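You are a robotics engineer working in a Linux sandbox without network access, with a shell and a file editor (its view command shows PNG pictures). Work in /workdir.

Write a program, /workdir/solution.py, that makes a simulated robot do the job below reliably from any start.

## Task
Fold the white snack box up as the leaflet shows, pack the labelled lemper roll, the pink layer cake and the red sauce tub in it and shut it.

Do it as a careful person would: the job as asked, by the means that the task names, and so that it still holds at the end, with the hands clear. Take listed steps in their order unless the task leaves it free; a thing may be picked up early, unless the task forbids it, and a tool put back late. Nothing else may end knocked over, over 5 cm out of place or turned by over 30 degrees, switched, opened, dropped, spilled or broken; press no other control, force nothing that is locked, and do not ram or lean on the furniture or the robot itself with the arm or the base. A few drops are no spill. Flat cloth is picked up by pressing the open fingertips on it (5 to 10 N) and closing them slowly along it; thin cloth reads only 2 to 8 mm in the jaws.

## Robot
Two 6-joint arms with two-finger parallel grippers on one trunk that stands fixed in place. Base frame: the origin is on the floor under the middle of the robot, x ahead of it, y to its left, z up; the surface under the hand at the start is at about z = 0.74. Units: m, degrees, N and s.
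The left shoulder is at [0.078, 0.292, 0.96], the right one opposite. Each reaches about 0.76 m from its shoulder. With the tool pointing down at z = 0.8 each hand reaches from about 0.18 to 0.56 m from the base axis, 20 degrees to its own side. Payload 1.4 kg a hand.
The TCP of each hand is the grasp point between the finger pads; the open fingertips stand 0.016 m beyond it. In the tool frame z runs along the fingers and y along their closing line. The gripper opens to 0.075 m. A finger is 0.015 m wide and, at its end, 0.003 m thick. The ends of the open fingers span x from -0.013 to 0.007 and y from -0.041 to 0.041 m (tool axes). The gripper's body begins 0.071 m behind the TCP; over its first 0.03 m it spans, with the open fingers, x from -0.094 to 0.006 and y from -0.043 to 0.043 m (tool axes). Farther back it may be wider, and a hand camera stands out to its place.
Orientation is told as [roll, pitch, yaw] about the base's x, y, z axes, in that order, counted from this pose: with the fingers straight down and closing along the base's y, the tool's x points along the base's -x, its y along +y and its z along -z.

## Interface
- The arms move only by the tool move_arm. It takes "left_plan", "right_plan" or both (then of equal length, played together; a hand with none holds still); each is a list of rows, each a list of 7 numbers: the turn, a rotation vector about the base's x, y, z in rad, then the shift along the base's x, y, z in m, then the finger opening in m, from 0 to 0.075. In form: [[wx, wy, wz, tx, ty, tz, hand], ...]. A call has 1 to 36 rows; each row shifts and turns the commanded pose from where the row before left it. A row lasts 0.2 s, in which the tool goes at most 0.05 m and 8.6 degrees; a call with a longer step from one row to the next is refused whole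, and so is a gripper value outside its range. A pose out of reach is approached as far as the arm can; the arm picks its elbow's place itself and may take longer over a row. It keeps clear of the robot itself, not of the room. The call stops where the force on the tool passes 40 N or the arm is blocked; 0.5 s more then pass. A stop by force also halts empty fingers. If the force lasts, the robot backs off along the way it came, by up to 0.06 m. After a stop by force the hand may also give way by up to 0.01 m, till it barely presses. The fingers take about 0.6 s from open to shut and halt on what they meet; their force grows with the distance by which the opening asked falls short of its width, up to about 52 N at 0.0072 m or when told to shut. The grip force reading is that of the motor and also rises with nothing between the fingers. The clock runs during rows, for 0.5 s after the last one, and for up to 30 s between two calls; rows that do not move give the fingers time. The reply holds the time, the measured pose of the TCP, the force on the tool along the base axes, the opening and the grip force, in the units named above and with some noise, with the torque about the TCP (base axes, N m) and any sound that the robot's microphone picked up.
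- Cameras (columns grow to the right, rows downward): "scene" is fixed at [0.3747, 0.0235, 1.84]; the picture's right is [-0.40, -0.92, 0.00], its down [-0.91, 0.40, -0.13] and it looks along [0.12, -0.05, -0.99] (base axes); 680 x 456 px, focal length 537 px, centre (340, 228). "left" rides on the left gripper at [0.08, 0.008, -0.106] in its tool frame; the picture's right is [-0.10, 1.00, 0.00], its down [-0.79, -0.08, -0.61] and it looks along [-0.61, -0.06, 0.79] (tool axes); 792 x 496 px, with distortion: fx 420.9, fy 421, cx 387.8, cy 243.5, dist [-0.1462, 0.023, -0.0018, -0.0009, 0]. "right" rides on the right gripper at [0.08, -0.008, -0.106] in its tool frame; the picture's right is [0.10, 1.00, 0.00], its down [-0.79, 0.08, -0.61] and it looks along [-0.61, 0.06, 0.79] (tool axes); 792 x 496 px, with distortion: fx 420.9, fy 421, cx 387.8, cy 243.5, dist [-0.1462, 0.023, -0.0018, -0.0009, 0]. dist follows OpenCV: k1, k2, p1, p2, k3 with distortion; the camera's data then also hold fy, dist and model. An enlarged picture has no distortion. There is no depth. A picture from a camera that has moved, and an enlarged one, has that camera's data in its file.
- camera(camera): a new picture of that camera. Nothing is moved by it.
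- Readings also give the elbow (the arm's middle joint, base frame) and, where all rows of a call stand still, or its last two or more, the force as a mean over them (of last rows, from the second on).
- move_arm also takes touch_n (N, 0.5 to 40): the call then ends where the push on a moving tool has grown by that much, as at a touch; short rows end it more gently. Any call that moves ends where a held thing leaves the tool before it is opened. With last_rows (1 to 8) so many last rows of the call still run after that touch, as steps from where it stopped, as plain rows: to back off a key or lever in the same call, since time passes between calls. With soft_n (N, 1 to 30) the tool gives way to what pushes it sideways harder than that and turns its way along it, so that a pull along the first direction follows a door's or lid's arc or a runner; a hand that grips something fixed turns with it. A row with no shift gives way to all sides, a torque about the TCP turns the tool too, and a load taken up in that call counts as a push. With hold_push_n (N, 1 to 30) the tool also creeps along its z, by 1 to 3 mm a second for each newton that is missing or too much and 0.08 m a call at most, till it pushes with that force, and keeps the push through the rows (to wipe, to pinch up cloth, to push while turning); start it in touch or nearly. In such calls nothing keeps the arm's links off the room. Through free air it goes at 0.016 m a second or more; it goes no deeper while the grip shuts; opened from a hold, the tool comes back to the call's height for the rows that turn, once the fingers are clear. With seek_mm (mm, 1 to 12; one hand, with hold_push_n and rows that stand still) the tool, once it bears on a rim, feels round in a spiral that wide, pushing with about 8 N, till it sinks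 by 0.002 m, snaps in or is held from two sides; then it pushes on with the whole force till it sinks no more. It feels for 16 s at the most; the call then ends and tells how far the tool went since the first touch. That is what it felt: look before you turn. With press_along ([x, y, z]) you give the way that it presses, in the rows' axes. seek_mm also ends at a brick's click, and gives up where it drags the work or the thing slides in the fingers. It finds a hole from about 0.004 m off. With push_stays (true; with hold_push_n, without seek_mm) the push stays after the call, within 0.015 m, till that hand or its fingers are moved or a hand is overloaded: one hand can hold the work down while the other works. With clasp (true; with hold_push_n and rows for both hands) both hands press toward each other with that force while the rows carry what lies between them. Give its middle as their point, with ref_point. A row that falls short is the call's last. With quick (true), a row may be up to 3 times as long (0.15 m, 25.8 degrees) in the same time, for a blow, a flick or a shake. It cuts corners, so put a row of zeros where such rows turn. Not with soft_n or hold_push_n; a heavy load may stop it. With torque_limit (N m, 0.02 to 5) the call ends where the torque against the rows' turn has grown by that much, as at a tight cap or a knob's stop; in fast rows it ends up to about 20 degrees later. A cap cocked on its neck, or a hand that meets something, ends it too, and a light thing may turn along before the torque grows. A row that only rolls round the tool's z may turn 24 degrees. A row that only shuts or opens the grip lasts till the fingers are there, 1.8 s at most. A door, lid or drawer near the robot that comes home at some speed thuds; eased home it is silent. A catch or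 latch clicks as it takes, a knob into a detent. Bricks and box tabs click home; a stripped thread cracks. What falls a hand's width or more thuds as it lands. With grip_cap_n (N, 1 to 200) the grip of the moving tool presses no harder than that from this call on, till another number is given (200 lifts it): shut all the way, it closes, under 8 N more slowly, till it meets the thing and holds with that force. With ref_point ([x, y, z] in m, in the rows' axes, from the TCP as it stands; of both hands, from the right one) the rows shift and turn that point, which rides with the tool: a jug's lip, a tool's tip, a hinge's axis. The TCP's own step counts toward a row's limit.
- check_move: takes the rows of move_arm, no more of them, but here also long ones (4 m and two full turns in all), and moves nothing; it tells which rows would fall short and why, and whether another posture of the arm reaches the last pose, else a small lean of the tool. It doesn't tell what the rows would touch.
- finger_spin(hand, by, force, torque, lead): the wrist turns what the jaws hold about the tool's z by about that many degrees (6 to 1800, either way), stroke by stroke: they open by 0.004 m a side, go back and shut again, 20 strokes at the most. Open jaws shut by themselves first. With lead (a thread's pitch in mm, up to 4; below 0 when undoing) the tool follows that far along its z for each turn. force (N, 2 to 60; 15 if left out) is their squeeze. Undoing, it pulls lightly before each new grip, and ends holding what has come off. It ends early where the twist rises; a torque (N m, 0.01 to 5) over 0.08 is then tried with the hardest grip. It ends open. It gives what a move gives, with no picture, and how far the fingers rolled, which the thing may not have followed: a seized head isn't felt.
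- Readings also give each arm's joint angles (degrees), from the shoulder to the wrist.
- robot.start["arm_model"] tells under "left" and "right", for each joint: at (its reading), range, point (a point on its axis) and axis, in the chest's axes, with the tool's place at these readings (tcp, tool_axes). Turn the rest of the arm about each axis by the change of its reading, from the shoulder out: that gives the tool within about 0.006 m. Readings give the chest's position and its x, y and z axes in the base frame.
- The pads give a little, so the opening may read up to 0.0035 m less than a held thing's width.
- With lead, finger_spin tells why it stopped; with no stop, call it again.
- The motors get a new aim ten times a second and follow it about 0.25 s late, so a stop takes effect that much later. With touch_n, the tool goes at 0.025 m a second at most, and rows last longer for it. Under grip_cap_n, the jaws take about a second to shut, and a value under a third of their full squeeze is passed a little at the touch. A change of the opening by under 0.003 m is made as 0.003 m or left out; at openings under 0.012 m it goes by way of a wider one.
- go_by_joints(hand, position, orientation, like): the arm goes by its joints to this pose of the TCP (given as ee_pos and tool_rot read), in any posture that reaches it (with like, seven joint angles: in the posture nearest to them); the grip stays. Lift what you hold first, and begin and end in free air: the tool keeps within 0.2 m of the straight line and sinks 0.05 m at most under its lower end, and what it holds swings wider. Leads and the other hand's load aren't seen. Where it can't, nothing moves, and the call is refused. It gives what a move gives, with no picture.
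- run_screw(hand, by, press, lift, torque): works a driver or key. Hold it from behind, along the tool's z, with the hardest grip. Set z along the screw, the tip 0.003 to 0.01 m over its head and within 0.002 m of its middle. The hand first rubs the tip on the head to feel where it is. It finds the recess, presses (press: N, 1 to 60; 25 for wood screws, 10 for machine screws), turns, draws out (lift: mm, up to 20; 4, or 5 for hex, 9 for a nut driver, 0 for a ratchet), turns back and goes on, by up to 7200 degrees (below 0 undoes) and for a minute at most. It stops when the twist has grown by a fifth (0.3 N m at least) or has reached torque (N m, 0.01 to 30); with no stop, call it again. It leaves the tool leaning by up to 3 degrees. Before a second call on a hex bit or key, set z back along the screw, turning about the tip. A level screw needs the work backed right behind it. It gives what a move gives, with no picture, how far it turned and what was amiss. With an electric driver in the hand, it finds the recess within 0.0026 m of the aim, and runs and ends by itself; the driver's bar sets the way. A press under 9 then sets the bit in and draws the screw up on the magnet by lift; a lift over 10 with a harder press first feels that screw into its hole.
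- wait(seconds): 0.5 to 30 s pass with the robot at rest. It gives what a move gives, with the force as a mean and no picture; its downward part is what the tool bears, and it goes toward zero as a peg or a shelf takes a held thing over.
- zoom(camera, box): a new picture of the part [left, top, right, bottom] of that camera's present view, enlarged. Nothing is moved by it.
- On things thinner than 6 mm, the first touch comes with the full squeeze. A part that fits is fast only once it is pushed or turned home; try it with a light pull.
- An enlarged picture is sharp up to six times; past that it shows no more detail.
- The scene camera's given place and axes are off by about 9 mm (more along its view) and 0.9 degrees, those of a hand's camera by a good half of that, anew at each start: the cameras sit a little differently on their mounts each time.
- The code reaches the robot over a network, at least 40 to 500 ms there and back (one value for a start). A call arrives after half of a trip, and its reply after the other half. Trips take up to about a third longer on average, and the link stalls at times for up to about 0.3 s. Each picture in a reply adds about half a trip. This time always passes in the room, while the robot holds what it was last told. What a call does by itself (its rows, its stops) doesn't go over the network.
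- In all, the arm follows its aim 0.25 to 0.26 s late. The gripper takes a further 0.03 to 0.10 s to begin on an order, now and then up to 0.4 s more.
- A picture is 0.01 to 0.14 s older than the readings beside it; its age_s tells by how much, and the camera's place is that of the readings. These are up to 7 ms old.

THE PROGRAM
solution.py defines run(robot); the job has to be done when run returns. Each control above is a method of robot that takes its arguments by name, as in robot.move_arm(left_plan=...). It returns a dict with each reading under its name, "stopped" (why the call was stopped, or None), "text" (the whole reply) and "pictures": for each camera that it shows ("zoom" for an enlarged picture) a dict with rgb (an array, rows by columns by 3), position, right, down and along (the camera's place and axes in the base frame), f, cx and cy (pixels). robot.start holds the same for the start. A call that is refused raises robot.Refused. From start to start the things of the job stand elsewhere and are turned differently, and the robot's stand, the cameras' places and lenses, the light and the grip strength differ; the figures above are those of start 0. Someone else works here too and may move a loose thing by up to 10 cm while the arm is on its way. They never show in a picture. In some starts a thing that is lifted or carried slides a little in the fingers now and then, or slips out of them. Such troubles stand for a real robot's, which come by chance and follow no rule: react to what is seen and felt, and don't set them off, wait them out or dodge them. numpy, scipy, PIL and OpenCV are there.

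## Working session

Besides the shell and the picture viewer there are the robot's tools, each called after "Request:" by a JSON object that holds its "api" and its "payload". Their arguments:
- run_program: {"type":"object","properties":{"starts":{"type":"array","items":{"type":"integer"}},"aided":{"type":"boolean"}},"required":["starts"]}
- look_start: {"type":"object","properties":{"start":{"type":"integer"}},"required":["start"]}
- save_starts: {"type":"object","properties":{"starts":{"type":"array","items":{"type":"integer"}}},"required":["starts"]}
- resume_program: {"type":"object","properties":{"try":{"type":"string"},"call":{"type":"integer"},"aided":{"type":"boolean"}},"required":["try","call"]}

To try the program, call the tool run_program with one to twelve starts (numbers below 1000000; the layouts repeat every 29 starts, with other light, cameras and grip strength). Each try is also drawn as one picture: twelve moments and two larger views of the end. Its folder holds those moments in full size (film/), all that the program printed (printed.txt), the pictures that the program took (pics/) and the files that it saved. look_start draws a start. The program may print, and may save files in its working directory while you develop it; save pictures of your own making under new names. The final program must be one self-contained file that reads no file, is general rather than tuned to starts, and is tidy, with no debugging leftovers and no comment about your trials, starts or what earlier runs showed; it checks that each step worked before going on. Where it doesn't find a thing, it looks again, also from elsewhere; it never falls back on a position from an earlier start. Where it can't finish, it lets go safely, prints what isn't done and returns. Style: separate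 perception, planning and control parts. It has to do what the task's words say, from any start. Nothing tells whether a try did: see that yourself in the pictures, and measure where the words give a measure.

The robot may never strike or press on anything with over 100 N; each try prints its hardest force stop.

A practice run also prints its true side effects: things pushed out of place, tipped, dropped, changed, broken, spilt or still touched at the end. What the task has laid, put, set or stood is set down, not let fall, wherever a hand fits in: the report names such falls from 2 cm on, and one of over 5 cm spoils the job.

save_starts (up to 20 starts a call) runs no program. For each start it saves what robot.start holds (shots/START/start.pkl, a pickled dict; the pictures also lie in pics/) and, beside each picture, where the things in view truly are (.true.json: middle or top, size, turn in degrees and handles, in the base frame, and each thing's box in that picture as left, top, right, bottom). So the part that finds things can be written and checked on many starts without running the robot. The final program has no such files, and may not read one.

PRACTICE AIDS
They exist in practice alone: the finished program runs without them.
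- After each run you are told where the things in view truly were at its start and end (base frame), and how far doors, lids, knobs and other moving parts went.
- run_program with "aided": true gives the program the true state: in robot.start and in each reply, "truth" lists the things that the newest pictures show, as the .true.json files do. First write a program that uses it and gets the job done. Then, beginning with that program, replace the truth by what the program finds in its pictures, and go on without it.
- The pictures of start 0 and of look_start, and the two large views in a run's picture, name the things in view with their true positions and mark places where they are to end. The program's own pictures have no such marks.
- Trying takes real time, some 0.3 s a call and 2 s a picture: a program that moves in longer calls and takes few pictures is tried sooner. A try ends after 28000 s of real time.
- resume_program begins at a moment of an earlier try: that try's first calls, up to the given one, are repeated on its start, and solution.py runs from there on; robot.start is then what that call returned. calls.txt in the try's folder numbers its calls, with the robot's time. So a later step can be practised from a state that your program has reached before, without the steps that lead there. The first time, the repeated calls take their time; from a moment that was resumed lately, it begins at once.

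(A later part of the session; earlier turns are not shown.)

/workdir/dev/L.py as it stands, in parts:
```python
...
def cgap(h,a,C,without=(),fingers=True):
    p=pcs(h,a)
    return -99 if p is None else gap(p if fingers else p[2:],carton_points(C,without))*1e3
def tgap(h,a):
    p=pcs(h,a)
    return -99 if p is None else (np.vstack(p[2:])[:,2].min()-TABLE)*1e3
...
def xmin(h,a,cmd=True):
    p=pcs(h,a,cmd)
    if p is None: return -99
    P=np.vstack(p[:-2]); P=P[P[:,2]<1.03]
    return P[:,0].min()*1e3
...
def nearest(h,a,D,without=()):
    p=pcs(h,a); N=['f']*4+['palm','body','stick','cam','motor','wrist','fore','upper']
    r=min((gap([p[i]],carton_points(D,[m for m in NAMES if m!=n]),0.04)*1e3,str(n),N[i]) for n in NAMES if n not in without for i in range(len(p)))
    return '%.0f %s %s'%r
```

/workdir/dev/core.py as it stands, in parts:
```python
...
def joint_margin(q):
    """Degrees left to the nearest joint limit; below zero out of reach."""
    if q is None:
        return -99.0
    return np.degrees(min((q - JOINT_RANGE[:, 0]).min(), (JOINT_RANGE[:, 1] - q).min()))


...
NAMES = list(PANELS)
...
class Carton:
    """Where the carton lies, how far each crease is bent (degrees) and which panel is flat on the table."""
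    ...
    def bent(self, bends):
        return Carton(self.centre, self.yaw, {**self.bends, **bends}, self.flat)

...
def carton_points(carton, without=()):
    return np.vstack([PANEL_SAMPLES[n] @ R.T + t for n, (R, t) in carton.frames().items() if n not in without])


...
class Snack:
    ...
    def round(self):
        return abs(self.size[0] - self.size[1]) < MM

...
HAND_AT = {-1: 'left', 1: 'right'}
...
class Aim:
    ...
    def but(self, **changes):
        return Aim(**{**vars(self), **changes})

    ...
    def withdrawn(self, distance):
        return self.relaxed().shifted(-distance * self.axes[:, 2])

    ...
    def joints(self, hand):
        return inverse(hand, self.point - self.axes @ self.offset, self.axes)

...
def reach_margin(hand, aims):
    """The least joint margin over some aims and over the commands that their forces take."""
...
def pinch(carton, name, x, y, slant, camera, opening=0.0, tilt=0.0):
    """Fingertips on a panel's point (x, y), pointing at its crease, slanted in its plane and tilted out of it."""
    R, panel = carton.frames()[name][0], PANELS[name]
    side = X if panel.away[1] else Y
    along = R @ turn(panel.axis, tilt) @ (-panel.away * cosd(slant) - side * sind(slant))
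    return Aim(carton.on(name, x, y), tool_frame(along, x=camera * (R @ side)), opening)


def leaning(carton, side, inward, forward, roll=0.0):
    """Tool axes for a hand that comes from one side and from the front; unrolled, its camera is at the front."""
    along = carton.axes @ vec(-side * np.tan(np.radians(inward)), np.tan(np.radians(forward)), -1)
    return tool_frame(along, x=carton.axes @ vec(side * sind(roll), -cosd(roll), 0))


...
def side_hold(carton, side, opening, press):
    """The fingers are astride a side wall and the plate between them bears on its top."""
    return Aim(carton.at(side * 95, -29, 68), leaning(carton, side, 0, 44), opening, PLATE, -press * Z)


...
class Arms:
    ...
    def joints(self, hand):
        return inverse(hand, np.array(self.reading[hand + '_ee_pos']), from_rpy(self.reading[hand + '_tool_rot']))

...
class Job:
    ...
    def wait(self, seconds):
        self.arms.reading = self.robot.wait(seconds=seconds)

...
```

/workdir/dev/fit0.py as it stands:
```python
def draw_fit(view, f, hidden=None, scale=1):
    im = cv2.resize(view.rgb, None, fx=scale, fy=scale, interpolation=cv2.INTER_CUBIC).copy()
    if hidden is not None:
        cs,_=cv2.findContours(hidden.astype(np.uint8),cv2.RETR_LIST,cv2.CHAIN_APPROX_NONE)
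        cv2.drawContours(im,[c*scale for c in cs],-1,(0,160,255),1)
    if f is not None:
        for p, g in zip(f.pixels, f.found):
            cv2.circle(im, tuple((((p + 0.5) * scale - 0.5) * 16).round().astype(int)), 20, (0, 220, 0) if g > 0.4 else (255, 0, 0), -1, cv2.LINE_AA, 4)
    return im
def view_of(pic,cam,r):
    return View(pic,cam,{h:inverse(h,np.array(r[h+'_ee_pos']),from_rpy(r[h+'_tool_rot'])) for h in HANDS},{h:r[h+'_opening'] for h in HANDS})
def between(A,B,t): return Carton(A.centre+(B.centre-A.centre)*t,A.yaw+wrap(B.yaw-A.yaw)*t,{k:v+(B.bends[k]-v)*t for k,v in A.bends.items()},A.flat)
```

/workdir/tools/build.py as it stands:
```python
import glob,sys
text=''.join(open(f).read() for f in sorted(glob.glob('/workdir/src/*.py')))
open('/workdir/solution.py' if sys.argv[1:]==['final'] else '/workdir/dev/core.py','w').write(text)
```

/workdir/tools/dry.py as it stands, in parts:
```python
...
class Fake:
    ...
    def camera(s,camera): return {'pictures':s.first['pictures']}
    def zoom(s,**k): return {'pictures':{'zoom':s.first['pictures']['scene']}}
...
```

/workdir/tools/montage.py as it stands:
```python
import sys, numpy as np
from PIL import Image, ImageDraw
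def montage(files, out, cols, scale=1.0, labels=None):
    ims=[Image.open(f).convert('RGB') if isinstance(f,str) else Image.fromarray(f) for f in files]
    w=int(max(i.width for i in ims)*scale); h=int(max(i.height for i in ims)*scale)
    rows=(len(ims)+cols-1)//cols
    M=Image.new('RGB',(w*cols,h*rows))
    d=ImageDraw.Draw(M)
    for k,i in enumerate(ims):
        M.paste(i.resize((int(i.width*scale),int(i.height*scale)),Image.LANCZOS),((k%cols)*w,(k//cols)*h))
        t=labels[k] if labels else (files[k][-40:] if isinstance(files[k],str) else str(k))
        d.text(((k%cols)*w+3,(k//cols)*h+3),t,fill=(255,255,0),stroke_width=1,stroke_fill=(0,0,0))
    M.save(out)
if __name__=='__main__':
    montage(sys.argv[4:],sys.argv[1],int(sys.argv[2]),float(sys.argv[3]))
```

```bash
cd /workdir && for s in 8 20 3 1; do echo "== $s"; sed -n '/MARK pack/,$p' runs/069_start$s/log.txt | cut -c1-260; done; cat dev/H.py
```

```text
== 8
MARK pack 245 t=509
[43s 0.54 w177]#246 looked box d(-2,1,-1) | lid=-1.5?
[44s 0.64 w172]#251 looked l(-92,-31,68)F(-1,-2,-9)o9 box d(-2,1,1) | i-=91.7
  NOTE 255 the left forearm leant on something, up to 5 N
#255 flap turned l(-93,-31,67)F(-1,-3,-9)o9 r(53,20,195)F(-5,8,-1)o2 box d(-2,-0,-0) | flap=78.1
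  NOTE 256 the left forearm leant on something, up to 6 N
#256 opened l(-93,-31,66)F(-1,-3,-9)o9 r(52,1,176)F(-5,8,-8)o50 box d(-2,-0,-0) | lid=6.9 flap=106.5 w-=0.2
#257 flap pushed l(-92,-31,67)F(-1,-3,-9)o9 r(54,5,176)F(-8,14,-9)o50 box d(-2,1,-0) | lid=5.7
#258 flap l(-92,-31,67)F(-1,-2,-9)o9 r(92,-40,205)F(-6,7,-3)o50 box d(-2,1,-0) | back=89.7 lid=3.6 flap=78.6
[45s 0.37 w108 REJECTED][46s 0.52 w33][47s 0.60 w115]#262 looked l(-93,-21,67)F(-1,-2,-9)o9 box d(-3,12,0) | 
      est/true lid -1/4, flap 86/78
#264 wing pushed l(-94,-20,67)F(-1,-3,-9)o9 r(66,42,113)F(-4,3,-1)o40 box d(-3,12,1) | lid=-3.1 w+=129.9 o-=90.2
  NOTE 265 the left forearm leant on something, up to 7 N
  NOTE 266 the left forearm leant on something, up to 7 N
#266 wing squeezed l(-93,-21,67)F(-1,-2,-9)o9 r(62,66,112)F(-4,1,-2)o6 box d(-4,9,-1) | w+=172.0
  NOTE 267 the left forearm leant on something, up to 6 N
#267 wing l(-93,-21,67)F(-1,-2,-9)o9 r(144,20,140)F(-1,2,0)o64 box d(-4,9,-1) | back=89.1 w+=80.0
[48s 0.43 w124]#268 looked l(-91,-29,67)F(-1,-2,-9)o9 r(145,19,140)F(-2,2,0)o64 box d(-3,4,1) | 
      est/true w+ 97/80, flap 86/78
[49s 0.40 w117 REJECTED][50s 0.53 w37][51s 0.45 w132]#276 looked r(49,-64,32)F(-0,-0,-10)o3 box d(-2,3,1) | front=88.2 lid=-1.3 o-=89.6? r-=87.9
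      est/true w+ 97/80, flap 86/78
#278 wing pushed l(-62,40,110)F(1,1,0)o40 r(49,-64,32)F(-0,-0,-10)o3 box d(-2,4,-0) | front=87.6 lid=-4.3 flap=59.1 w-=137.6
#280 wing squeezed l(-56,58,110)F(2,0,-1)o6 r(49,-64,32)F(-0,-0,-10)o3 box d(-1,4,-0) | lid=1.5 w-=172.0
#281 wing l(-139,20,139)F(-1,0,1)o63 r(49,-64,32)F(-0,-0,-10)o3 box d(-1,4,-0) | back=89.7 w-=95.4
[52s 0.52 w147]#282 looked l(-141,22,139)F(-1,0,1)o63 r(48,-62,32)F(-0,-0,-10)o3 box d(-2,6,-0) | 
      est/true w+ 89/80, lid -6/2, flap 86/59
#284 astride l(-27,58,183)F(3,1,-9)o38 r(48,-62,32)F(-0,-0,-10)o3 box d(-2,6,-0) | back=91.2 lid=11.3
#285 alone l(-27,58,182)F(3,1,-9)o38 r(118,-70,112)F(0,-1,3)o21 box d(-2,6,-0) | front=89.3
#286 lid 6 l(-41,21,126)F(-0,-1,1)o38 r(118,-70,112)F(0,-1,3)o21 box d(-4,-40,15) | lid=6.8 flap=58.4
#287 lid 14 l(-40,4,121)F(-0,-1,1)o38 r(118,-70,112)F(0,-1,3)o21 box d(-1,-57,19) | lid=7.6
#288 lid 26 l(-39,-9,118)F(0,-1,0)o38 r(118,-70,112)F(0,-1,3)o21 box d(5,-76,22) | lid=8.3
#289 lid 40 l(-34,-17,116)F(0,-1,-1)o38 r(118,-70,112)F(0,-1,3)o21 box d(5,-76,22) | lid=18.2
#290 lid 54 l(-30,-28,104)F(0,-0,-2)o38 r(118,-70,112)F(0,-1,3)o21 box d(11,-94,26) | lid=24.4 w+=82.4
#291 lid 62 l(-28,-35,96)F(0,0,-3)o38 r(118,-70,112)F(0,-1,3)o21 box d(11,-94,26) | lid=31.9 w+=86.2
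#292 lid 68 l(-29,-37,87)F(0,0,-3)o38 r(118,-70,112)F(0,-1,3)o21 box d(11,-94,26) | lid=35.7 w+=86.9
#293 lid 70 l(-28,-37,85)F(0,0,-3)o38 r(118,-69,112)F(0,-1,3)o21 box d(11,-94,26) | lid=36.5
#294 shutting l(-35,-30,79)F(0,-0,-0)o50 r(118,-69,112)F(0,-1,3)o21 box d(20,-114,32) | lid=23.5
#295 shutting l(-33,-22,76)F(1,-1,-3)o64 r(118,-69,112)F(0,-1,3)o21 box d(22,-119,34) | lid=22.2
#296 shutting l(-38,-28,61)F(1,0,-8)o64 r(118,-69,112)F(0,-1,3)o21 box d(25,-126,34) | lid=21.0
#301 end box d(23,-129,33) | lid=17.1?
MARK close 301 t=637
== 20
MARK pack 231 t=483
[41s 0.77 w96]#232 looked box d(1,2,-1) | lid=-1.2?
[42s 0.77 w90]#237 looked l(-93,-29,68)F(-1,-2,-10)o9 box d(2,2,-1) | i-=88.4
#241 flap turned l(-94,-29,68)F(-1,-3,-9)o9 r(47,23,198)F(0,2,1)o2 box d(1,2,-1) | lid=-1.9 flap=77.0
#242 opened l(-94,-29,68)F(-1,-3,-9)o9 r(47,4,170)F(0,1,-5)o51 box d(1,2,-1) | back=89.4 lid=8.0 flap=110.8 w-=-0.3
#243 flap pushed l(-95,-29,68)F(-1,-3,-9)o9 r(52,5,126)F(1,1,-1)o50 box d(1,2,-1) | lid=-0.4
#244 flap l(-95,-29,68)F(-1,-3,-9)o9 r(85,-33,211)F(1,-2,0)o50 box d(1,2,-1) | flap=62.6
[43s 0.72 w110]#245 looked l(-94,-29,68)F(-1,-3,-9)o9 r(86,-30,211)F(1,-2,0)o50 box d(1,3,-0) | 
#248 wing pushed l(-94,-29,68)F(-1,-3,-10)o9 r(61,45,114)F(-2,1,0)o40 box d(-0,3,-0) | lid=-3.7 flap=61.6 w+=144.8
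#250 wing squeezed l(-94,-29,68)F(-1,-3,-9)o9 r(52,61,114)F(-1,1,-1)o7 box d(-0,3,-0) | lid=-0.1 w+=172.0
#251 wing l(-94,-29,68)F(-1,-3,-9)o9 r(138,25,146)F(1,0,1)o64 box d(-0,3,-0) | w+=96.0
[44s 0.83 w28]#252 looked l(-93,-31,68)F(-1,-3,-9)o9 r(140,26,146)F(1,0,1)o64 box d(1,2,0) | 
[45s 0.82 w89]#257 looked l(-95,-90,124)F(-0,-1,1)o20 r(43,-61,38)F(-0,0,-11)o2 box d(1,3,0) | front=89.9 lid=-0.9 flap=63.0?
#259 wing pushed l(-64,43,113)F(3,2,-0)o42 r(44,-60,38)F(-0,0,-11)o2 box d(2,4,-1) | front=89.2 lid=-2.8 flap=61.7 w-=136.9
  NOTE 260 the right forearm leant on something, up to 4 N
#261 wing squeezed l(-58,62,112)F(2,0,-1)o6 r(44,-60,38)F(-1,0,-11)o2 box d(2,4,-1) | lid=-1.5 w-=172.0
#262 wing l(-139,24,143)F(-1,-0,1)o63 r(44,-60,38)F(-0,0,-11)o2 box d(2,4,-1) | w-=95.4
[46s 0.82 w90]#263 looked l(-140,20,143)F(-1,-0,1)o63 r(44,-61,38)F(-0,0,-11)o2 box d(2,2,-0) | 
#265 astride l(-23,51,184)F(2,1,-9)o38 r(44,-61,38)F(-1,0,-11)o2 box d(2,2,-0) | back=91.2 lid=13.1
#266 alone l(-23,51,183)F(2,1,-9)o38 r(112,-64,119)F(1,-0,1)o20 box d(2,2,-0) | flap=58.2
#267 lid 6 l(-33,31,156)F(2,0,-6)o37 r(112,-64,119)F(1,-0,2)o20 box d(-1,-18,6) | lid=15.4
#268 lid 14 l(-40,11,125)F(0,-1,-0)o37 r(112,-64,119)F(1,-0,1)o20 box d(1,-48,13) | lid=10.5
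#269 lid 26 l(-39,-4,121)F(0,-0,-0)o37 r(112,-64,119)F(1,-0,1)o20 box d(5,-62,16) | lid=13.2
#270 lid 40 l(-36,-17,115)F(0,-0,-1)o37 r(112,-64,119)F(1,-0,1)o20 box d(9,-77,18) | lid=17.8
#271 lid 54 l(-32,-28,103)F(0,-0,-2)o37 r(112,-64,119)F(1,-0,1)o20 box d(10,-78,18) | lid=30.9
#272 lid 62 l(-31,-29,99)F(1,0,-4)o37 r(112,-64,119)F(1,-0,1)o20 box d(10,-78,18) | lid=35.3
#273 lid 69 l(-30,-27,96)F(2,1,-6)o37 r(112,-64,119)F(1,-0,1)o20 box d(10,-78,18) | lid=36.4
#274 lid 75 l(-29,-24,93)F(2,2,-8)o37 r(112,-64,119)F(1,-0,1)o20 box d(10,-79,18) | lid=37.4
#275 lid 80 l(-27,-21,89)F(2,1,-7)o37 r(112,-64,119)F(1,-0,1)o20 box d(10,-79,18) | lid=38.2
#276 lid 82 l(-27,-19,87)F(2,1,-7)o37 r(112,-64,119)F(1,-0,1)o20 box d(10,-79,18) | 
#277 shutting l(-35,-25,81)F(0,-0,-1)o50 r(112,-64,119)F(0,-0,1)o20 box d(17,-116,26) | lid=22.2
#278 shutting l(-33,-20,78)F(1,-0,-4)o64 r(112,-64,119)F(0,-0,1)o20 box d(20,-124,27) | lid=21.5
#279 shutting l(-48,-43,42)F(0,-0,-3)o64 r(112,-64,119)F(0,-0,1)o20 box d(27,-139,33) | lid=20.9
#284 end box d(27,-140,33) | lid=19.0
MARK close 284 t=616
== 3
MARK pack 231 t=600
[43s 0.71 w230]#232 looked box d(-7,14,1) | lid=-1.4?
      est/true r+ 90/83, i+ 90/96
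[44s 0.77 w182]#237 looked l(-94,-26,67)F(-1,-3,-9)o9 box d(-9,15,1) | 
      est/true r+ 90/83, i+ 90/96
#241 flap turned l(-95,-27,66)F(-1,-3,-9)o9 r(47,25,201)F(1,1,1)o2 box d(-9,14,1) tilt1 | lid=-2.7 flap=78.3
#242 opened l(-95,-27,66)F(-1,-3,-8)o9 r(50,4,170)F(-0,1,-5)o50 box d(-9,14,1) | lid=6.6 flap=113.1 w-=-0.4
#243 flap pushed l(-94,-26,67)F(-1,-3,-9)o9 r(59,2,117)F(-0,1,-1)o50 box d(-9,14,1) | lid=0.0 flap=71.6
#244 flap l(-94,-26,67)F(-1,-3,-9)o9 r(90,-35,207)F(-1,1,-0)o50 box d(-9,14,1) | 
[45s 0.76 w171]#245 looked l(-93,-26,67)F(-1,-3,-9)o9 r(91,-33,207)F(-1,1,-0)o50 box d(-8,16,2) | 
      est/true r+ 90/83, i+ 90/96
#248 wing pushed l(-94,-25,66)F(-1,-3,-8)o9 r(63,45,113)F(-2,1,0)o40 box d(-9,16,2) | lid=-4.1 flap=62.6 w+=142.1
  NOTE 249 the left forearm leant on something, up to 4 N
  NOTE 250 the left forearm leant on something, up to 4 N
#250 wing squeezed l(-94,-26,66)F(-1,-3,-8)o9 r(56,62,111)F(-2,0,-1)o7 box d(-9,15,1) | lid=-2.0 w+=172.0
  NOTE 251 the left forearm leant on something, up to 4 N
#251 wing l(-94,-26,66)F(-1,-3,-8)o9 r(140,23,143)F(0,0,1)o62 box d(-9,15,1) | w+=98.3
[46s 0.60 w156]#252 looked l(-93,-29,66)F(-1,-3,-8)o9 r(141,23,143)F(0,0,1)o62 box d(-8,12,1) | 
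      est/true r+ 90/83, i+ 90/96, flap 73/63
[47s 0.50 w119]#257 looked l(-104,-89,122)F(-1,-2,3)o20 r(39,-75,34)F(-1,0,-11)o3 box d(-11,6,-2) | front=90.9 flap=61.9 r-=87.8
      est/true r+ 90/83, i+ 90/96, flap 73/62
#259 wing pushed l(-64,44,113)F(3,2,-0)o40 r(39,-75,34)F(-1,0,-11)o3 box d(-11,7,-3) | front=90.0 back=88.1 lid=-5.2 flap=51.1 w-=143.1
#261 wing squeezed l(-57,59,110)F(2,1,-1)o8 r(39,-74,34)F(-1,0,-11)o3 box d(-10,8,-3) | back=88.8 lid=-0.7 w-=172.0
#262 wing l(-141,23,141)F(-1,1,1)o64 r(39,-74,34)F(-1,0,-11)o3 box d(-10,8,-3) | w-=99.0
[48s 0.71 w131]#263 looked l(-140,20,141)F(-1,1,1)o64 r(45,-65,34)F(-1,0,-11)o3 box d(-9,13,0) | i-=91.6
      est/true r+ 90/83, i+ 91/96, lid -7/-1, flap 73/51
  NOTE 265 the right forearm leant on something, up to 5 N
#265 astride l(-24,82,192)F(2,-1,-9)o38 r(46,-65,34)F(-1,0,-11)o3 box d(-9,13,0) | back=89.4 flap=57.6
#266 alone l(-26,73,186)F(2,-1,-8)o38 r(109,-70,117)F(1,-0,2)o20 box d(-9,13,0) | back=90.3 lid=4.3 flap=56.7
#267 lid 6 l(-39,24,133)F(-0,-1,-2)o38 r(109,-70,117)F(1,-0,2)o20 box d(-12,-25,11) | back=91.2 lid=10.5
#268 lid 14 l(-43,7,121)F(-0,-1,0)o38 r(109,-70,117)F(1,-0,2)o20 box d(-9,-42,17) | lid=8.3
#269 lid 26 l(-39,-6,118)F(-0,-1,0)o38 r(109,-70,117)F(1,-0,2)o20 box d(-4,-59,19) | lid=10.5
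#270 lid 40 l(-35,-17,113)F(-0,-1,-0)o38 r(109,-70,117)F(1,-0,2)o20 box d(2,-76,21) | lid=13.4
#271 lid 54 l(-31,-28,102)F(-0,-1,-1)o38 r(109,-70,117)F(1,-0,2)o20 box d(3,-77,21) | lid=26.9
#272 lid 62 l(-30,-35,91)F(-1,-1,-1)o38 r(109,-70,117)F(1,-0,2)o20 box d(3,-77,22) | lid=34.9
#273 lid 66 l(-30,-34,90)F(0,-0,-3)o38 r(109,-70,117)F(1,-0,2)o20 box d(3,-77,22) | lid=35.5
#274 lid 69 l(-29,-33,89)F(1,0,-4)o38 r(109,-70,117)F(1,-0,2)o20 box d(3,-77,22) | 
#275 lid 72 l(-29,-32,88)F(1,1,-5)o38 r(109,-70,117)F(1,-0,2)o20 box d(3,-77,21) | lid=36.5
#276 lid 74 l(-28,-31,86)F(1,0,-5)o38 r(109,-69,117)F(1,-0,2)o20 box d(3,-78,21) | 
#277 shutting l(-35,-23,81)F(-0,-1,0)o50 r(109,-69,117)F(1,-0,2)o20 box d(10,-102,25) | lid=22.3
#278 shutting l(-33,-22,73)F(0,-1,-2)o64 r(109,-69,117)F(1,-0,2)o20 box d(14,-114,27) | lid=21.1
#279 shutting l(-48,-40,42)F(0,-1,-2)o64 r(109,-69,117)F(1,-0,2)o20 box d(20,-128,30) | lid=20.5
#284 end box d(21,-130,31) | lid=19.0
MARK close 284 t=756
== 1
MARK pack 229 t=524
[39s 0.73 w261]#230 looked box d(7,-11,-2) | lid=-0.9?
[40s 0.77 w218]#235 looked l(-93,-27,67)F(-1,-3,-7)o9 box d(6,-10,-2) | r-=89.1 i-=91.4
#239 flap turned l(-93,-27,67)F(-1,-3,-7)o9 r(53,19,195)F(-6,10,-2)o2 box d(7,-11,-2) | flap=76.8
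  NOTE 240 the left forearm leant on something, up to 5 N
#240 opened l(-93,-28,67)F(-1,-3,-7)o9 r(56,0,171)F(-6,10,-9)o51 box d(7,-11,-2) | lid=7.7 flap=107.1 w-=-0.2
#241 flap pushed l(-93,-29,67)F(-2,-3,-8)o9 r(63,0,122)F(-5,9,-5)o50 box d(7,-11,-2) | lid=0.5
#242 flap l(-93,-29,67)F(-2,-3,-8)o9 r(94,-40,210)F(-7,10,-3)o50 box d(7,-11,-2) | flap=71.9
[41s 0.75 w209]#243 looked l(-93,-26,67)F(-1,-3,-8)o9 r(94,-36,210)F(-7,9,-3)o50 box d(7,-8,-1) | 
  NOTE 245 right hand out of reach, approached as far as the arm can: row 6 (row 6: joint 4 at its end (1 is at the shoulder); short by 0.006 m and 4.0 degrees)
play:1629 < swing:1597 < travel:1766 < fold_wing:2144 < close_box:2059 Setback('a pose was out of reach')
#246 failed l(-93,-26,67)F(-1,-3,-8)o9 box d(7,-8,-1) | 
"""harness for experiments on the simulator"""
import pickle,sys,time
from core import *
import core
from PIL import Image
np.set_printoptions(precision=1,suppress=True,linewidth=200)
exec(open('/workdir/dev/fit0.py').read())
SHORT={'front wall':'front','back wall':'back','lid':'lid','tuck flap':'flap'}
for w,s in (('right',1),('left',-1)):
    for a,b in (('front ear',)*2,('back ear',)*2,('outer wall','outer'),('wall top','rim'),('inner wall','inner'),('lid wing','wing')): SHORT[w+' '+a]=(b,s)
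def tag(k): return k if isinstance(k,str) else ''.join(w[0] for w in k[0].split())+'+-'[k[1]<0]
class Spy:
    def __init__(s,robot,n=0,start=None,true=None,box=None):
        s.r=robot; s.n=n; s.start=robot.start if start is None else start; s.true=true or {}; s.box=box; s.things={}; s.Refused=robot.Refused; s.log=[]; s.take(robot.start)
    def take(s,r):
        s.seen=set()
        for t in r.get('truth',()):
            if 'now' in t: s.true[SHORT[t['name'][16:]]]=t['now']; s.seen.add(SHORT[t['name'][16:]])
            elif t['name']=='white snack box': s.box=t
            else: s.things[t['name']]=t
    def __getattr__(s,name):
        def call(**k):
            s.n+=1; r=getattr(s.r,name)(**k); s.take(r)
            if 'left_ee_pos' in r:
                s.time=r['time_s']
                for l in r['text'].split('\n'):
                    if not l.startswith(('left_','right_','chest','time','stops so far','left joints','right joints')): print('  NOTE',s.n,l[:200])
            return r
        return call
    def angles(s,*keys): return ' '.join('%s=%.1f%s'%(tag(k),s.true[k],'' if k in s.seen else '?') for k in (keys or CREASES) if k in s.true and (keys or abs(s.true[k])>0.7))
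    def place(s): return 'box %s yaw %s tilt %s'%((np.array(s.box['centre'])*1e3).round().astype(int),s.box['yaw'],s.box['tilt']) if s.box else ''
class Lab:
    def __init__(s,robot,mark=None):
        if mark:
            m=pickle.load(open(f'/workdir/marks/{mark}.pkl','rb')); s.spy=Spy(robot,m['n'],m['start'],m['true'],m['box']); s.E=m['E']; vars(s.E).setdefault('flat','base'); s.extra=m['extra']
            s.J=Job(s.spy); s.A=s.J.arms; s.I=s.J.eyes; s.J.estimate=s.A.estimate=s.I.estimate=s.E; vars(s.A).update(m['A']); vars(s.J).update(m.get('J',{}))
        else:
            s.spy=Spy(robot); s.J=Job(s.spy); s.E=s.J.estimate; s.A=s.J.arms; s.I=s.J.eyes; s.extra={}
        s.k=0; s.keys=(); s.last={}; s.J.note=s.note
    def mark(s,name):
        pickle.dump(dict(n=s.spy.n,start=s.spy.start,true=s.spy.true,box=s.spy.box,E=s.E,extra=s.extra,J={k:v for k,v in vars(s.J).items() if k not in('robot','estimate','arms','eyes','note')},A={k:v for k,v in vars(s.A).items() if k not in('robot','estimate')}),open(f'/workdir/marks/{name}.pkl','wb')); print('MARK',name,s.spy.n)
    def show(s,text='',*keys,hands=HANDS):
        C=s.E.carton(); out=''
        for h in hands:
            a=s.A.actual(h); out+=' %s %s F%s'%(h[0],C.local(a.point),a.force@C.axes)
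        print('#%d %s%s | %s'%(s.spy.n,text,out,s.spy.angles(*keys)))
    def note(s,text):
        ch=[k for k in CREASES if k in s.spy.true and abs(s.spy.true[k]-s.last.get(k,0))>0.6]; s.last.update({k:s.spy.true[k] for k in ch}); C=s.E.carton(); out=''
        for h in HANDS:
            a=s.A.actual(h); p=C.local(a.point)
            if np.abs(p).max()<260: out+=' %s(%d,%d,%d)F(%.0f,%.0f,%.0f)o%.0f'%(h[0],*p.round(),*(a.force@C.axes),s.A.opening(h)*1e3)
        b=s.spy.box; e='' if not b else ' box d(%.0f,%.0f,%.0f)%s'%(*C.local(np.array(b['centre']))[:2],wrap(b['yaw']-C.yaw),' tilt%d'%b['tilt'] if b['tilt'] else '')
        print('#%d %s%s%s | %s'%(s.spy.n,text,out,e,s.spy.angles(*ch) if ch else ''))
    def cheat(s,spread=0.7):
        for k,v in s.spy.true.items(): s.E.expect_bend(k,v,spread)
    def keep(s,view,fit=None):
        s.k+=1; Image.fromarray(draw_fit(view,fit,s.E.robot_cover(view))).save('fit%02d.png'%s.k)
    def report(s):
        C=s.E.carton(); print('   est',(C.centre[:2]*1e3),round(C.yaw,1),s.spy.place(),'|',' '.join('%s=%.1f'%(tag(k),v) for k,v in C.bends.items() if abs(v)>0.7))
    def expect(s,C):
        s.E.flat=C.flat; s.E.expect_place(C.centre,C.yaw,0.01,2)
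        for k,v in C.bends.items(): s.E.expect_bend(k,v,2)
        return C
    def sync(s,C=None):
        """true bends, place by the camera"""
        s.I.view('scene'); s.cheat(); 
        if s.spy.box: s.E.expect_place(np.array(s.spy.box['centre']),s.spy.box['yaw'],0.01,2)
        v=s.I.close_up(carton_points(s.E.carton())); s.cheat(); f=s.I.refine(v,least=0.3); s.keep(v,f); print('   fit',f and round(f.score,2),end=''); s.report(); return s.E.carton()

def frame(C,head,lean,roll):
    d=lambda a:C.axes@vec(cosd(a),sind(a),0)
    z=pointing(d(head),lean); R=turn(np.cross(-Z,z)/max(np.linalg.norm(np.cross(-Z,z)),1e-9),lean)
    return tool_frame(z,x=R@d(roll))
```

```bash
cd /workdir && ls runs/064* | head -30; cat runs/064_*/printed.txt | cut -c1-240 | tail -40
```

```text
calls.txt
film
film.png
pics
printed.txt
solution.py
#162 wing pushed l(-61,45,113)F(1,1,0)o42 r(47,-56,36)F(-1,-0,-11)o2 box d(4,5,-0) | front=88.0 back=89.2 lid=-3.9 flap=64.3 fe+=89.5? be+=89.5? o+=89.6 r+=87.9 i+=91.5? w+=96.3? fe-=89.5 be-=89.5 o-=89.6 r-=89.8 i-=89.5 w-=138.3
#164 wing squeezed l(-55,64,113)F(1,0,-1)o6 r(47,-56,36)F(-1,-0,-11)o2 box d(5,4,-0) | lid=0.7 w-=172.0
#165 wing l(-139,25,142)F(-1,-0,1)o63 r(47,-57,36)F(-1,0,-11)o2 box d(5,5,-0) tilt1 | lid=-0.5 w-=96.3
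   est [454.9  -5.3] -91.1 box [456  -9 742] yaw -92.0 tilt 1 | front=88.1 back=89.2 flap=66.7 fe+=90.0 be+=90.0 o+=90.0 r+=90.0 i+=90.0 w+=98.0 fe-=90.1 be-=90.1 o-=90.3 r-=89.6 i-=89.6 w-=95.9
MARK wings2 167
#169 astride l(-27,38,152)F(-0,0,-2)o36 r(44,-61,36)F(-0,-0,-11)o2 box d(4,1,-1) | back=90.2 lid=5.0 flap=132.7 w+=95.1 w-=94.9
#170 alone l(-27,38,152)F(-0,0,-2)o36 r(112,-68,117)F(1,-0,2)o20 box d(4,1,-1) | 
#171 lid 6 l(-27,33,149)F(-0,-0,-3)o37 r(112,-68,117)F(1,-0,2)o20 box d(4,1,-1) | lid=8.1 flap=133.7
#172 lid 14 l(-26,23,144)F(-1,-1,-3)o37 r(112,-68,117)F(1,-0,2)o20 box d(4,1,-1) | back=91.2 lid=14.5
#173 lid 26 l(-26,13,139)F(-1,-1,-3)o37 r(112,-68,117)F(1,-0,2)o20 box d(4,-1,-1) | lid=21.4
#174 lid 40 l(-26,1,131)F(-0,-2,-3)o37 r(112,-68,117)F(1,-0,2)o20 box d(4,-2,-1) | front=89.4 lid=30.3
#175 lid 54 l(-26,-16,115)F(0,-1,-3)o37 r(112,-68,117)F(1,-0,2)o20 box d(4,-2,-1) | lid=46.4 flap=129.5
#176 lid 62 l(-26,-26,101)F(0,-0,-3)o37 r(112,-68,117)F(1,-0,2)o20 box d(4,-3,-1) | lid=58.0 flap=125.6
#177 lid 70 l(-27,-31,93)F(1,1,-5)o37 r(112,-68,117)F(1,-0,2)o20 box d(4,-3,-1) | lid=64.8 flap=123.7
#178 lid 74 l(-26,-32,85)F(1,1,-4)o37 r(112,-68,117)F(1,-0,2)o20 box d(5,-1,-1) | lid=70.9 flap=121.7
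#179 shutting l(-28,-17,89)F(-0,-1,-2)o50 r(112,-68,118)F(1,-0,2)o20 box d(4,-4,-1) | lid=72.7 flap=102.1
#180 shutting l(-27,-16,80)F(0,-1,-3)o64 r(112,-68,118)F(1,-0,2)o20 box d(4,-6,0) | lid=79.9 flap=98.2
#181 shutting l(-30,-23,66)F(1,0,-8)o64 r(112,-68,118)F(0,-0,2)o20 box d(-1,-12,0) | lid=91.0 flap=88.6
#183 off l(-27,-22,142)F(-0,-1,2)o64 r(112,-67,118)F(0,-0,2)o20 box d(-0,-12,0) | 
#185 off l(-27,-23,142)F(-0,-1,2)o64 r(112,-67,118)F(0,-0,1)o20 box d(-0,-12,0) | 
#186 later l(-26,-22,144)F(-0,-0,1)o64 r(112,-66,119)F(0,-0,1)o20 box d(-0,-12,0) | 
```

```bash
cd /workdir && cat > solution.py <<'E'
def run(robot):
    print(robot.start['text'])
    r=robot.wait(seconds=1); print(r['text'])
    robot.zoom(camera='scene',box=[200,120,500,330]); robot.camera(camera='left'); robot.camera(camera='right')
E
sed -n 253,268p runs/069_start8/calls.txt | cut -c1-200
```

```text
253 523.3 s move_arm
254 526.8 s move_arm
255 530.2 s move_arm
256 533.4 s move_arm
257 534.9 s move_arm
258 538.3 s move_arm
259 538.4 s zoom
260 543.3 s move_arm
261 543.4 s camera
262 543.6 s zoom
263 547.5 s move_arm
264 552.3 s move_arm
265 555.2 s move_arm
266 557.3 s wait
267 560.5 s move_arm
268 560.5 s zoom
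```

Request:
{"api": "resume_program", "payload": {"try": "runs/069_start8", "call": 258, "aided": true}}

```text
start 8: the program ran to its end; ended at 540 s after 4 calls; force stops 1, the hardest at 40 N; side effects: sb box left side is still touched; sb box left inner is still touched; sb box flap is still touched; sb box left roll is still touched; picture: runs/070_start8/film.png
truly, at the start (base frame, m): white snack box middle [0.346, -0.155, 0.741], turned -89.0 degrees; labelled lemper roll middle [0.389, 0.161, 0.757], turned 149.0 degrees; white snack box inside top [0.35, -0.155, 0.743], turned -89.0 degrees; pink layer cake middle [0.448, 0.078, 0.751], turned -124.0 degrees; red sauce tub middle [0.282, -0.449, 0.753], turned -166.0 degrees; white snack box right inner wall middle [0.35, -0.357, 0.741], turned to 0.0 degrees (shut 90.0, open 0.0); white snack box right wall top middle [0.35, -0.322, 0.741], turned to 0.0 degrees (shut 90.0, open 0.0); white snack box right outer wall middle [0.349, -0.286, 0.741], turned to 0.0 degrees (shut 90.0, open 0.0); white snack box right back ear middle [0.441, -0.276, 0.741], turned to 0.0 degrees (shut 90.0, open 0.0); white snack box right front ear middle [0.256, -0.279, 0.741], turned to -0.0 degrees (shut 90.0, open 0.0); white snack box left front ear middle [0.251, -0.035, 0.741], turned to -0.0 degrees (shut 90.0, open 0.0); white snack box left inner wall middle [0.342, 0.047, 0.741], turned to 0.0 degrees (shut 90.0, open 0.0); white snack box left wall top middle [0.343, 0.012, 0.741], turned to 0.0 degrees (shut 90.0, open 0.0); white snack box left outer wall middle [0.344, -0.024, 0.741], turned to 0.0 degrees (shut 90.0, open 0.0); white snack box right lid wing middle [0.536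, -0.263, 0.741], turned to 0.0 degrees (shut 90.0, open 0.0); white snack box back wall middle [0.44, -0.153, 0.741], turned to -0.0 degrees (shut 90.0, open 0.0)
truly, at the end (base frame, m): white snack box middle [0.437, 0.003, 0.741], turned -90.0 degrees; labelled lemper roll middle [0.433, 0.053, 0.76], turned -87.0 degrees; white snack box inside top [0.441, 0.003, 0.743], turned -90.0 degrees; pink layer cake middle [0.439, 0.007, 0.754], turned -83.0 degrees; red sauce tub middle [0.428, -0.047, 0.756], turned -88.0 degrees; white snack box left back ear middle [0.47, 0.098, 0.773], turned to 89.6 degrees (shut 90.0, open 0.0); white snack box left outer wall middle [0.436, 0.101, 0.774], turned to 90.0 degrees (shut 90.0, open 0.0); white snack box left inner wall middle [0.436, 0.095, 0.775], turned to 91.7 degrees (shut 90.0, open 0.0); white snack box left wall top middle [0.436, 0.098, 0.807], turned to 88.7 degrees (shut 90.0, open 0.0); white snack box left front ear middle [0.402, 0.098, 0.773], turned to 89.6 degrees (shut 90.0, open 0.0); white snack box back wall middle [0.498, 0.003, 0.774], turned to 89.7 degrees (shut 90.0, open 0.0); white snack box left lid wing middle [0.494, 0.114, 0.867], turned to 0.2 degrees (shut 90.0, open 0.0); white snack box right lid wing middle [0.496, -0.108, 0.867], turned to 1.2 degrees (shut 90.0, open 0.0); white snack box right wall top middle [0.438, -0.092, 0.807], turned to 87.9 degrees (shut 90.0, open 0.0); white snack box tuck flap middle [0.463, 0.003, 0.93], turned to 78.6 degrees (shut 90.0, open 0.0); white snack box front wall middle [0.375, 0.002, 0.774], turned to 89.4 degrees (shut 90.0, open 0.0)
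truly, parts that move: white snack box right inner wall turns from 90 (shut) to 0 (open) degrees: 0 at the start, 0 to 109.6 on the way, 91.5 at the end; white snack box right wall top turns from 90 (shut) to 0 (open) degrees: 0 at the start, 0 to 90.3 on the way, 87.9 at the end; white snack box right outer wall turns from 90 (shut) to 0 (open) degrees: 0 at the start, -1.9 to 89.9 on the way, 89.6 at the end; white snack box right back ear turns from 90 (shut) to 0 (open) degrees: 0 at the start, -2.4 to 107 on the way, 89.5 at the end; white snack box right front ear turns from 90 (shut) to 0 (open) degrees: -0 at the start, -0 to 91.1 on the way, 89.5 at the end; white snack box left front ear turns from 90 (shut) to 0 (open) degrees: -0 at the start, -0 to 90.9 on the way, 89.6 at the end; white snack box left inner wall turns from 90 (shut) to 0 (open) degrees: 0 at the start, -0.1 to 119 on the way, 91.7 at the end; white snack box left wall top turns from 90 (shut) to 0 (open) degrees: 0 at the start, 0 to 89.9 on the way, 88.7 at the end
time_s: 538.3
left_ee_pos: [0.4594, 0.0984, 0.7647]
left_tool_rot: [-1.2, -43.8, 0.8]
left_contact_force: [0.1, -0.5, 9.3]
left_moment: [-0.03, 0.07, 0.01]
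left_opening: 0.009
left_grip_force: 24.0
left_joint angles: [32.2, 35.9, 0.0, 120.9, -16.2, 111.0, 24.9]
left_elbow: [0.2081, 0.2069, 1.1739]
right_ee_pos: [0.3833, -0.0988, 0.9276]
right_tool_rot: [-81.5, -10.1, 134.3]
right_contact_force: [-0.2, 1.0, -0.3]
right_moment: [-0.02, -0.02, -0.03]
right_opening: 0.0499
right_grip_force: 0.0
right_joint angles: [32.7, 13.7, 0.0, 167.2, -82.3, 77.1, -81.7]
right_elbow: [0.129, -0.255, 1.2169]
left joints allow a turn about the tool's z of: [150.0, -90.0]
right joints allow a turn about the tool's z of: [200.0, -20.0]
chest position: [-0.0002, -0.0001, 0.96]
chest axes: [[1.0, 0.0, 0.0002], [0.0, 1.0, 0.0], [-0.0002, 0.0, 1.0]]
stops so far: 1, the hardest at 40 N
time_s: 539.9
left_ee_pos: [0.4594, 0.0984, 0.7647]
left_tool_rot: [-1.2, -43.8, 0.8]
left_contact_force: [0.3, -0.3, 10.3]
left_mean force: [0.29, -0.2, 10.06]
left_moment: [-0.02, 0.11, -0.02]
left_opening: 0.009
left_grip_force: 24.2
left_joint angles: [32.2, 35.9, 0.0, 120.9, -16.2, 111.0, 24.9]
left_elbow: [0.2081, 0.2069, 1.1739]
right_ee_pos: [0.3833, -0.0988, 0.9276]
right_tool_rot: [-81.5, -10.1, 134.3]
right_contact_force: [-0.1, -0.3, -1.1]
right_mean force: [0.19, 0.52, -1.05]
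right_moment: [-0.01, -0.02, -0.02]
right_opening: 0.0499
right_grip_force: 0.1
right_joint angles: [32.7, 13.7, 0.0, 167.2, -82.3, 77.1, -81.7]
right_elbow: [0.129, -0.255, 1.2169]
chest position: [-0.0001, -0.0001, 0.96]
chest axes: [[1.0, 0.0, 0.0002], [0.0, 1.0, 0.0], [-0.0002, 0.0, 1.0]]
stops so far: 1, the hardest at 40 N
```

```bash
cd /workdir && ls runs/070_start8/pics runs/070_start8/film | tail -30; rm -f view/a.png; python3 tools/montage.py view/a.png 2 0.9 $(ls runs/070_start8/pics/*.png | tail -3) $(ls runs/070_start8/film/* | tail -1)
```

```text
runs/070_start8/film:
00_0s.png
01_25s.png
02_47s.png
03_74s.png
04_104s.png
05_131s.png
06_178s.png
07_225s.png
08_293s.png
09_368s.png
10_456s.png
11_540s.png

runs/070_start8/pics:
305_zoom.json
305_zoom.png
306_left.json
306_left.png
307_right.json
307_right.png
```

View /workdir/view/a.png

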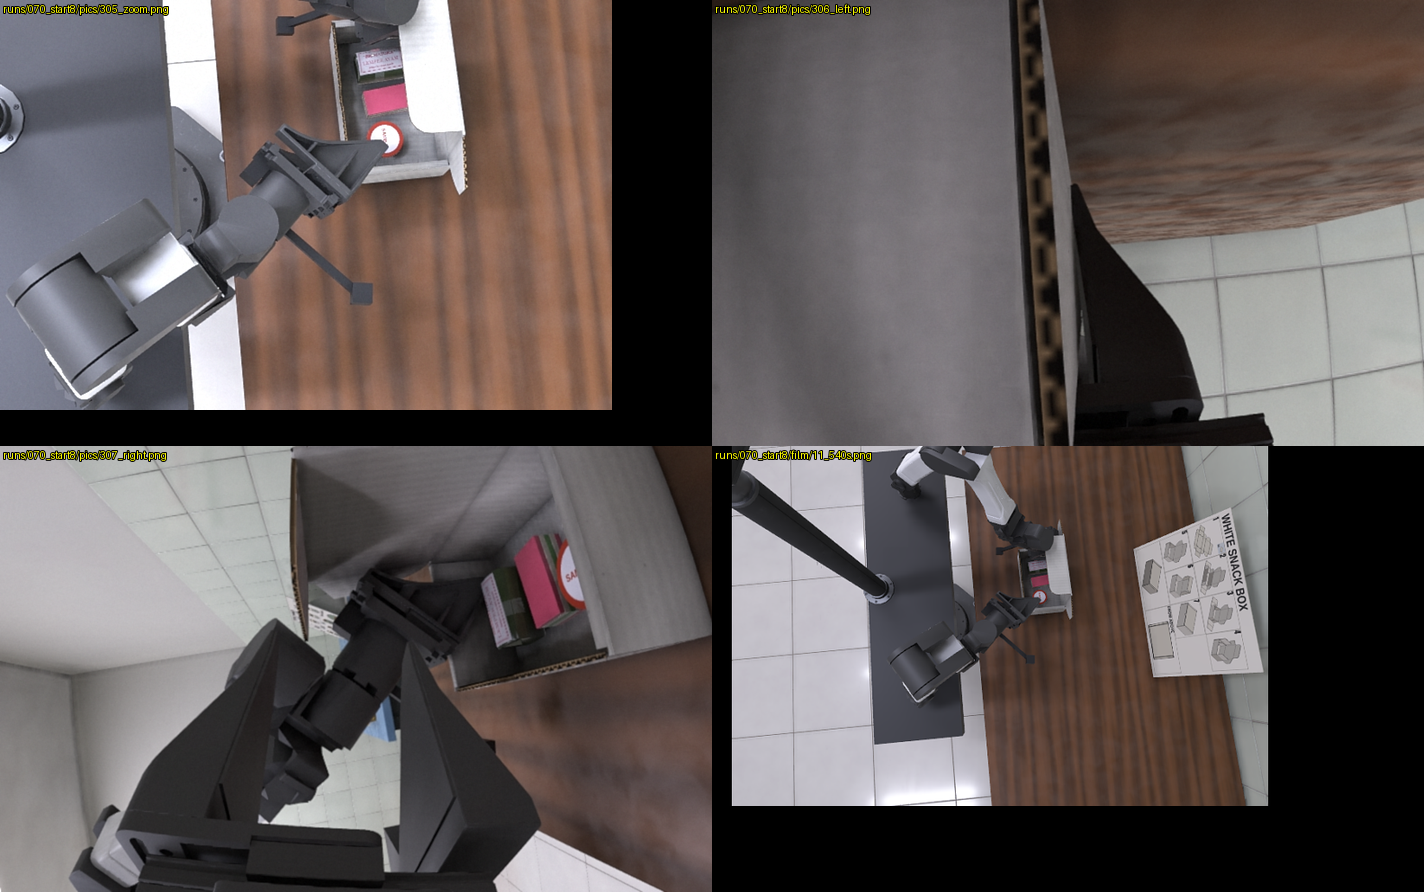

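```bash
cd /workdir && cat > /tmp/t1.py <<'E'
import sys; sys.path.insert(0,'/workdir/dev')
from L import *
B={'front':89,'back':89}
for s in (1,-1):
    for c in ('outer','rim','inner','front ear','back ear'): B[c,s]=90
def box(x,y=0,yaw=270,**k): return Carton((x,y),yaw).bent(B).bent(k)
walls=[n for n in NAMES if n not in('lid','flap',('wing',1),('wing',-1))]
for x in (0.43,0.46,0.49):
    C=box(x); print('x',x)
    for nm,h,a in (('side',-1,side_hold(C,-1,0,12)),('front-',-1,pinch(C,'front',-45,-94,-37,-1).but(force=-10*Z)),('front+',1,pinch(C,'front',45,-94,37,1).but(force=-10*Z))):
        hd=HAND_AT[h]
        print(' ',nm,round(reach_margin(hd,[a])),[nearest(hd,a,C.bent({'flap':f,'lid':l,('wing',h):w}),walls) for f,l,w in ((60,0,0),(80,0,0),(90,8,0),(112,5,96))])
    for slant in (45,55,65):
        out=[]
        for t in (22,58,76):
            a=pinch(C.bent({'flap':t}),'flap',45,291,slant,1)
            q=a.joints('right'); out.append('%s m%d x%d'%(np.degrees(q).round().astype(int).tolist(),joint_margin(q),xmin('right',a)))
        print('  slant',slant,*out)
E
python3 /tmp/t1.py
```

```text
x 0.43
  side 52 ['-10 flap motor', '-1 flap motor', '1 flap motor', "-11 ('wing', -1) palm"]
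  front- 53 ['-6 flap motor', '8 flap motor', '5 flap palm', "15 ('wing', -1) palm"]
  front+ 53 ['-6 flap motor', '8 flap motor', '5 flap palm', "15 ('wing', 1) palm"]
  slant 45 [23, 17, 95, 30, 57, -64] m54 x405 [31, 5, 137, -28, 72, -73] m37 x243 [33, 16, 150, -64, 78, -82] m23 x211
  slant 55 [19, 17, 100, 22, 45, -64] m43 x411 [25, 7, 139, -34, 57, -74] m36 x251 [27, 18, 149, -67, 61, -82] m20 x230
  slant 65 [16, 18, 105, 12, 34, -63] m31 x417 [20, 12, 138, -40, 43, -74] m37 x272 [21, 21, 146, -69, 46, -83] m18 x253
x 0.46
  side 59 ['-10 flap motor', '-1 flap motor', '1 flap motor', "-11 ('wing', -1) palm"]
  front- 56 ['-5 flap motor', '6 flap motor', '5 flap palm', "15 ('wing', -1) palm"]
  front+ 56 ['-5 flap motor', '6 flap motor', '5 flap palm', "15 ('wing', 1) palm"]
  slant 45 [22, 24, 86, 33, 56, -65] m52 x435 [28, 10, 131, -27, 70, -74] m43 x272 [30, 19, 143, -62, 75, -82] m26 x241
  slant 55 [18, 23, 91, 25, 44, -65] m42 x441 [23, 12, 132, -32, 55, -75] m42 x281 [24, 22, 142, -64, 59, -83] m23 x260
  slant 65 [15, 24, 96, 16, 33, -64] m31 x447 [18, 17, 131, -37, 41, -75] m39 x302 [19, 25, 140, -65, 44, -83] m22 x283
x 0.49
  side 66 ['-9 flap motor', '-1 flap motor', '2 flap motor', "-11 ('wing', -1) palm"]
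  front- 56 ['-5 flap motor', '5 flap motor', '5 flap palm', "15 ('wing', -1) palm"]
  front+ 56 ['-5 flap motor', '5 flap motor', '5 flap palm', "15 ('wing', 1) palm"]
  slant 45 [20, 31, 76, 37, 55, -67] m50 x465 [26, 15, 125, -25, 68, -75] m42 x301 [28, 23, 137, -59, 72, -83] m29 x270
  slant 55 [17, 30, 82, 30, 44, -67] m41 x471 [21, 17, 125, -29, 54, -76] m42 x312 [22, 25, 136, -61, 57, -83] m27 x290
  slant 65 [14, 31, 86, 20, 32, -65] m30 x477 [17, 21, 123, -34, 40, -76] m38 x332 [18, 29, 132, -62, 42, -83] m26 x314
```

```bash
cd /workdir && cat > /tmp/t2.py <<'E'
exec(open('/tmp/t1.py').read().split('for x in')[0])
def worst(hd,a,C,s,wings):
    P=np.vstack([carton_points(C.bent({'flap':f,'lid':l,('wing',s):w}),walls) for f,l,w in [(f,l,w) for f,l in ((45,0),(60,0),(75,0),(75,8),(90,8),(112,8),(128,8)) for w in wings]])
    return gap(pcs(hd,a),P)*1e3
C=box(0.46)
for s,wings in ((-1,(0,)),(1,(98,))):
    hd=HAND_AT[s]; R=[]
    for cam in (1,-1):
        for x in (35,50,65,78):
            for slant in (37,45,52,60,68):
                for y in (-94,-104):
                    a=pinch(C,'front',s*x,y,s*slant,s*cam).but(force=-10*Z)
                    m=reach_margin(hd,[a,a.withdrawn(0.07)])
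                    if m>5: R.append(('front cam%d x%d y%d slant%d'%(cam,x,y,slant),round(m),round(worst(hd,a,C,s,wings)),round(cgap(hd,a,C,('front','lid','flap',('wing',1),('wing',-1)))),round(cgap(hd,a,C,('lid','flap',('wing',1),('wing',-1)),False)),round(tgap(hd,a)),round(xmin(hd,a))))
        for y in (-45,-30,-15,0):
            for lean in (44,52,60,68):
                for z in (35,45):
                    a=Aim(C.at(s*95,y,z),leaning(C,s,0,lean,90-90*cam),0.0,force=-10*Z)
                    m=reach_margin(hd,[a,a.withdrawn(0.07)])
                    if m>5: R.append(('side cam%d y%d z%d lean%d'%(cam,y,z,lean),round(m),round(worst(hd,a,C,s,wings)),0,round(cgap(hd,a,C,('lid','flap',('wing',1),('wing',-1)),False)),round(tgap(hd,a)),round(xmin(hd,a))))
    print(s,'name margin upper fingers-other-walls palm table xmin')
    for r in R:
        if r[2]>=22 and r[4]>4 and r[5]>10 and r[6]>190: print('  ',*r)
E
python3 /tmp/t2.py
```

```text
-1 name margin upper fingers-other-walls palm table xmin
   side cam1 y-45 z35 lean44 39 23 0 39 45 191
   side cam1 y-45 z45 lean44 39 26 0 46 55 192
   side cam1 y-30 z35 lean52 33 28 0 29 23 197
   side cam1 y-30 z45 lean52 33 30 0 35 33 197
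   side cam1 y-30 z45 lean60 26 38 0 35 11 195
   side cam1 y-15 z45 lean60 28 25 0 22 11 208
   front cam-1 x50 y-94 slant37 6 22 -6 19 47 321
   front cam-1 x50 y-94 slant45 7 27 -7 17 29 321
   front cam-1 x50 y-104 slant45 7 26 -5 24 39 321
   front cam-1 x50 y-94 slant52 7 31 -8 16 14 320
   front cam-1 x50 y-104 slant52 7 29 -6 22 24 320
   front cam-1 x65 y-94 slant37 9 27 -5 28 47 322
   front cam-1 x65 y-104 slant37 9 25 -5 36 57 322
   front cam-1 x65 y-94 slant45 10 31 -6 27 29 323
   front cam-1 x65 y-104 slant45 10 31 -5 35 39 323
   front cam-1 x65 y-94 slant52 11 31 -5 28 14 323
   front cam-1 x65 y-104 slant52 11 31 -5 34 24 323
   front cam-1 x78 y-94 slant37 12 30 -5 36 47 323
   front cam-1 x78 y-104 slant37 12 29 -4 44 57 323
   front cam-1 x78 y-94 slant45 13 31 -4 37 29 324
   front cam-1 x78 y-104 slant45 13 31 -4 44 39 324
   front cam-1 x78 y-94 slant52 14 32 -3 38 14 325
   front cam-1 x78 y-104 slant52 14 34 -4 44 24 325
1 name margin upper fingers-other-walls palm table xmin
   side cam1 y-45 z45 lean44 39 22 0 46 55 192
   side cam1 y-30 z35 lean52 33 26 0 29 23 197
   side cam1 y-30 z45 lean52 33 28 0 35 33 197
   side cam1 y-30 z45 lean60 26 38 0 35 11 195
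   side cam1 y-15 z45 lean60 28 25 0 22 11 208
   front cam-1 x50 y-94 slant52 7 26 -8 16 14 320
   front cam-1 x50 y-104 slant52 7 25 -6 22 24 320
   front cam-1 x65 y-94 slant37 9 23 -5 28 47 322
   front cam-1 x65 y-104 slant37 9 24 -4 36 57 322
   front cam-1 x65 y-94 slant45 10 31 -5 27 29 323
   front cam-1 x65 y-104 slant45 10 31 -4 35 39 323
   front cam-1 x65 y-94 slant52 11 31 -5 28 14 323
   front cam-1 x65 y-104 slant52 11 31 -4 34 24 323
   front cam-1 x78 y-94 slant37 12 31 -4 36 47 323
   front cam-1 x78 y-104 slant37 12 31 -4 44 57 323
   front cam-1 x78 y-94 slant45 13 31 -4 37 29 324
   front cam-1 x78 y-104 slant45 13 31 -4 44 39 324
   front cam-1 x78 y-94 slant52 14 32 -3 38 14 325
   front cam-1 x78 y-104 slant52 14 34 -4 44 24 325
```

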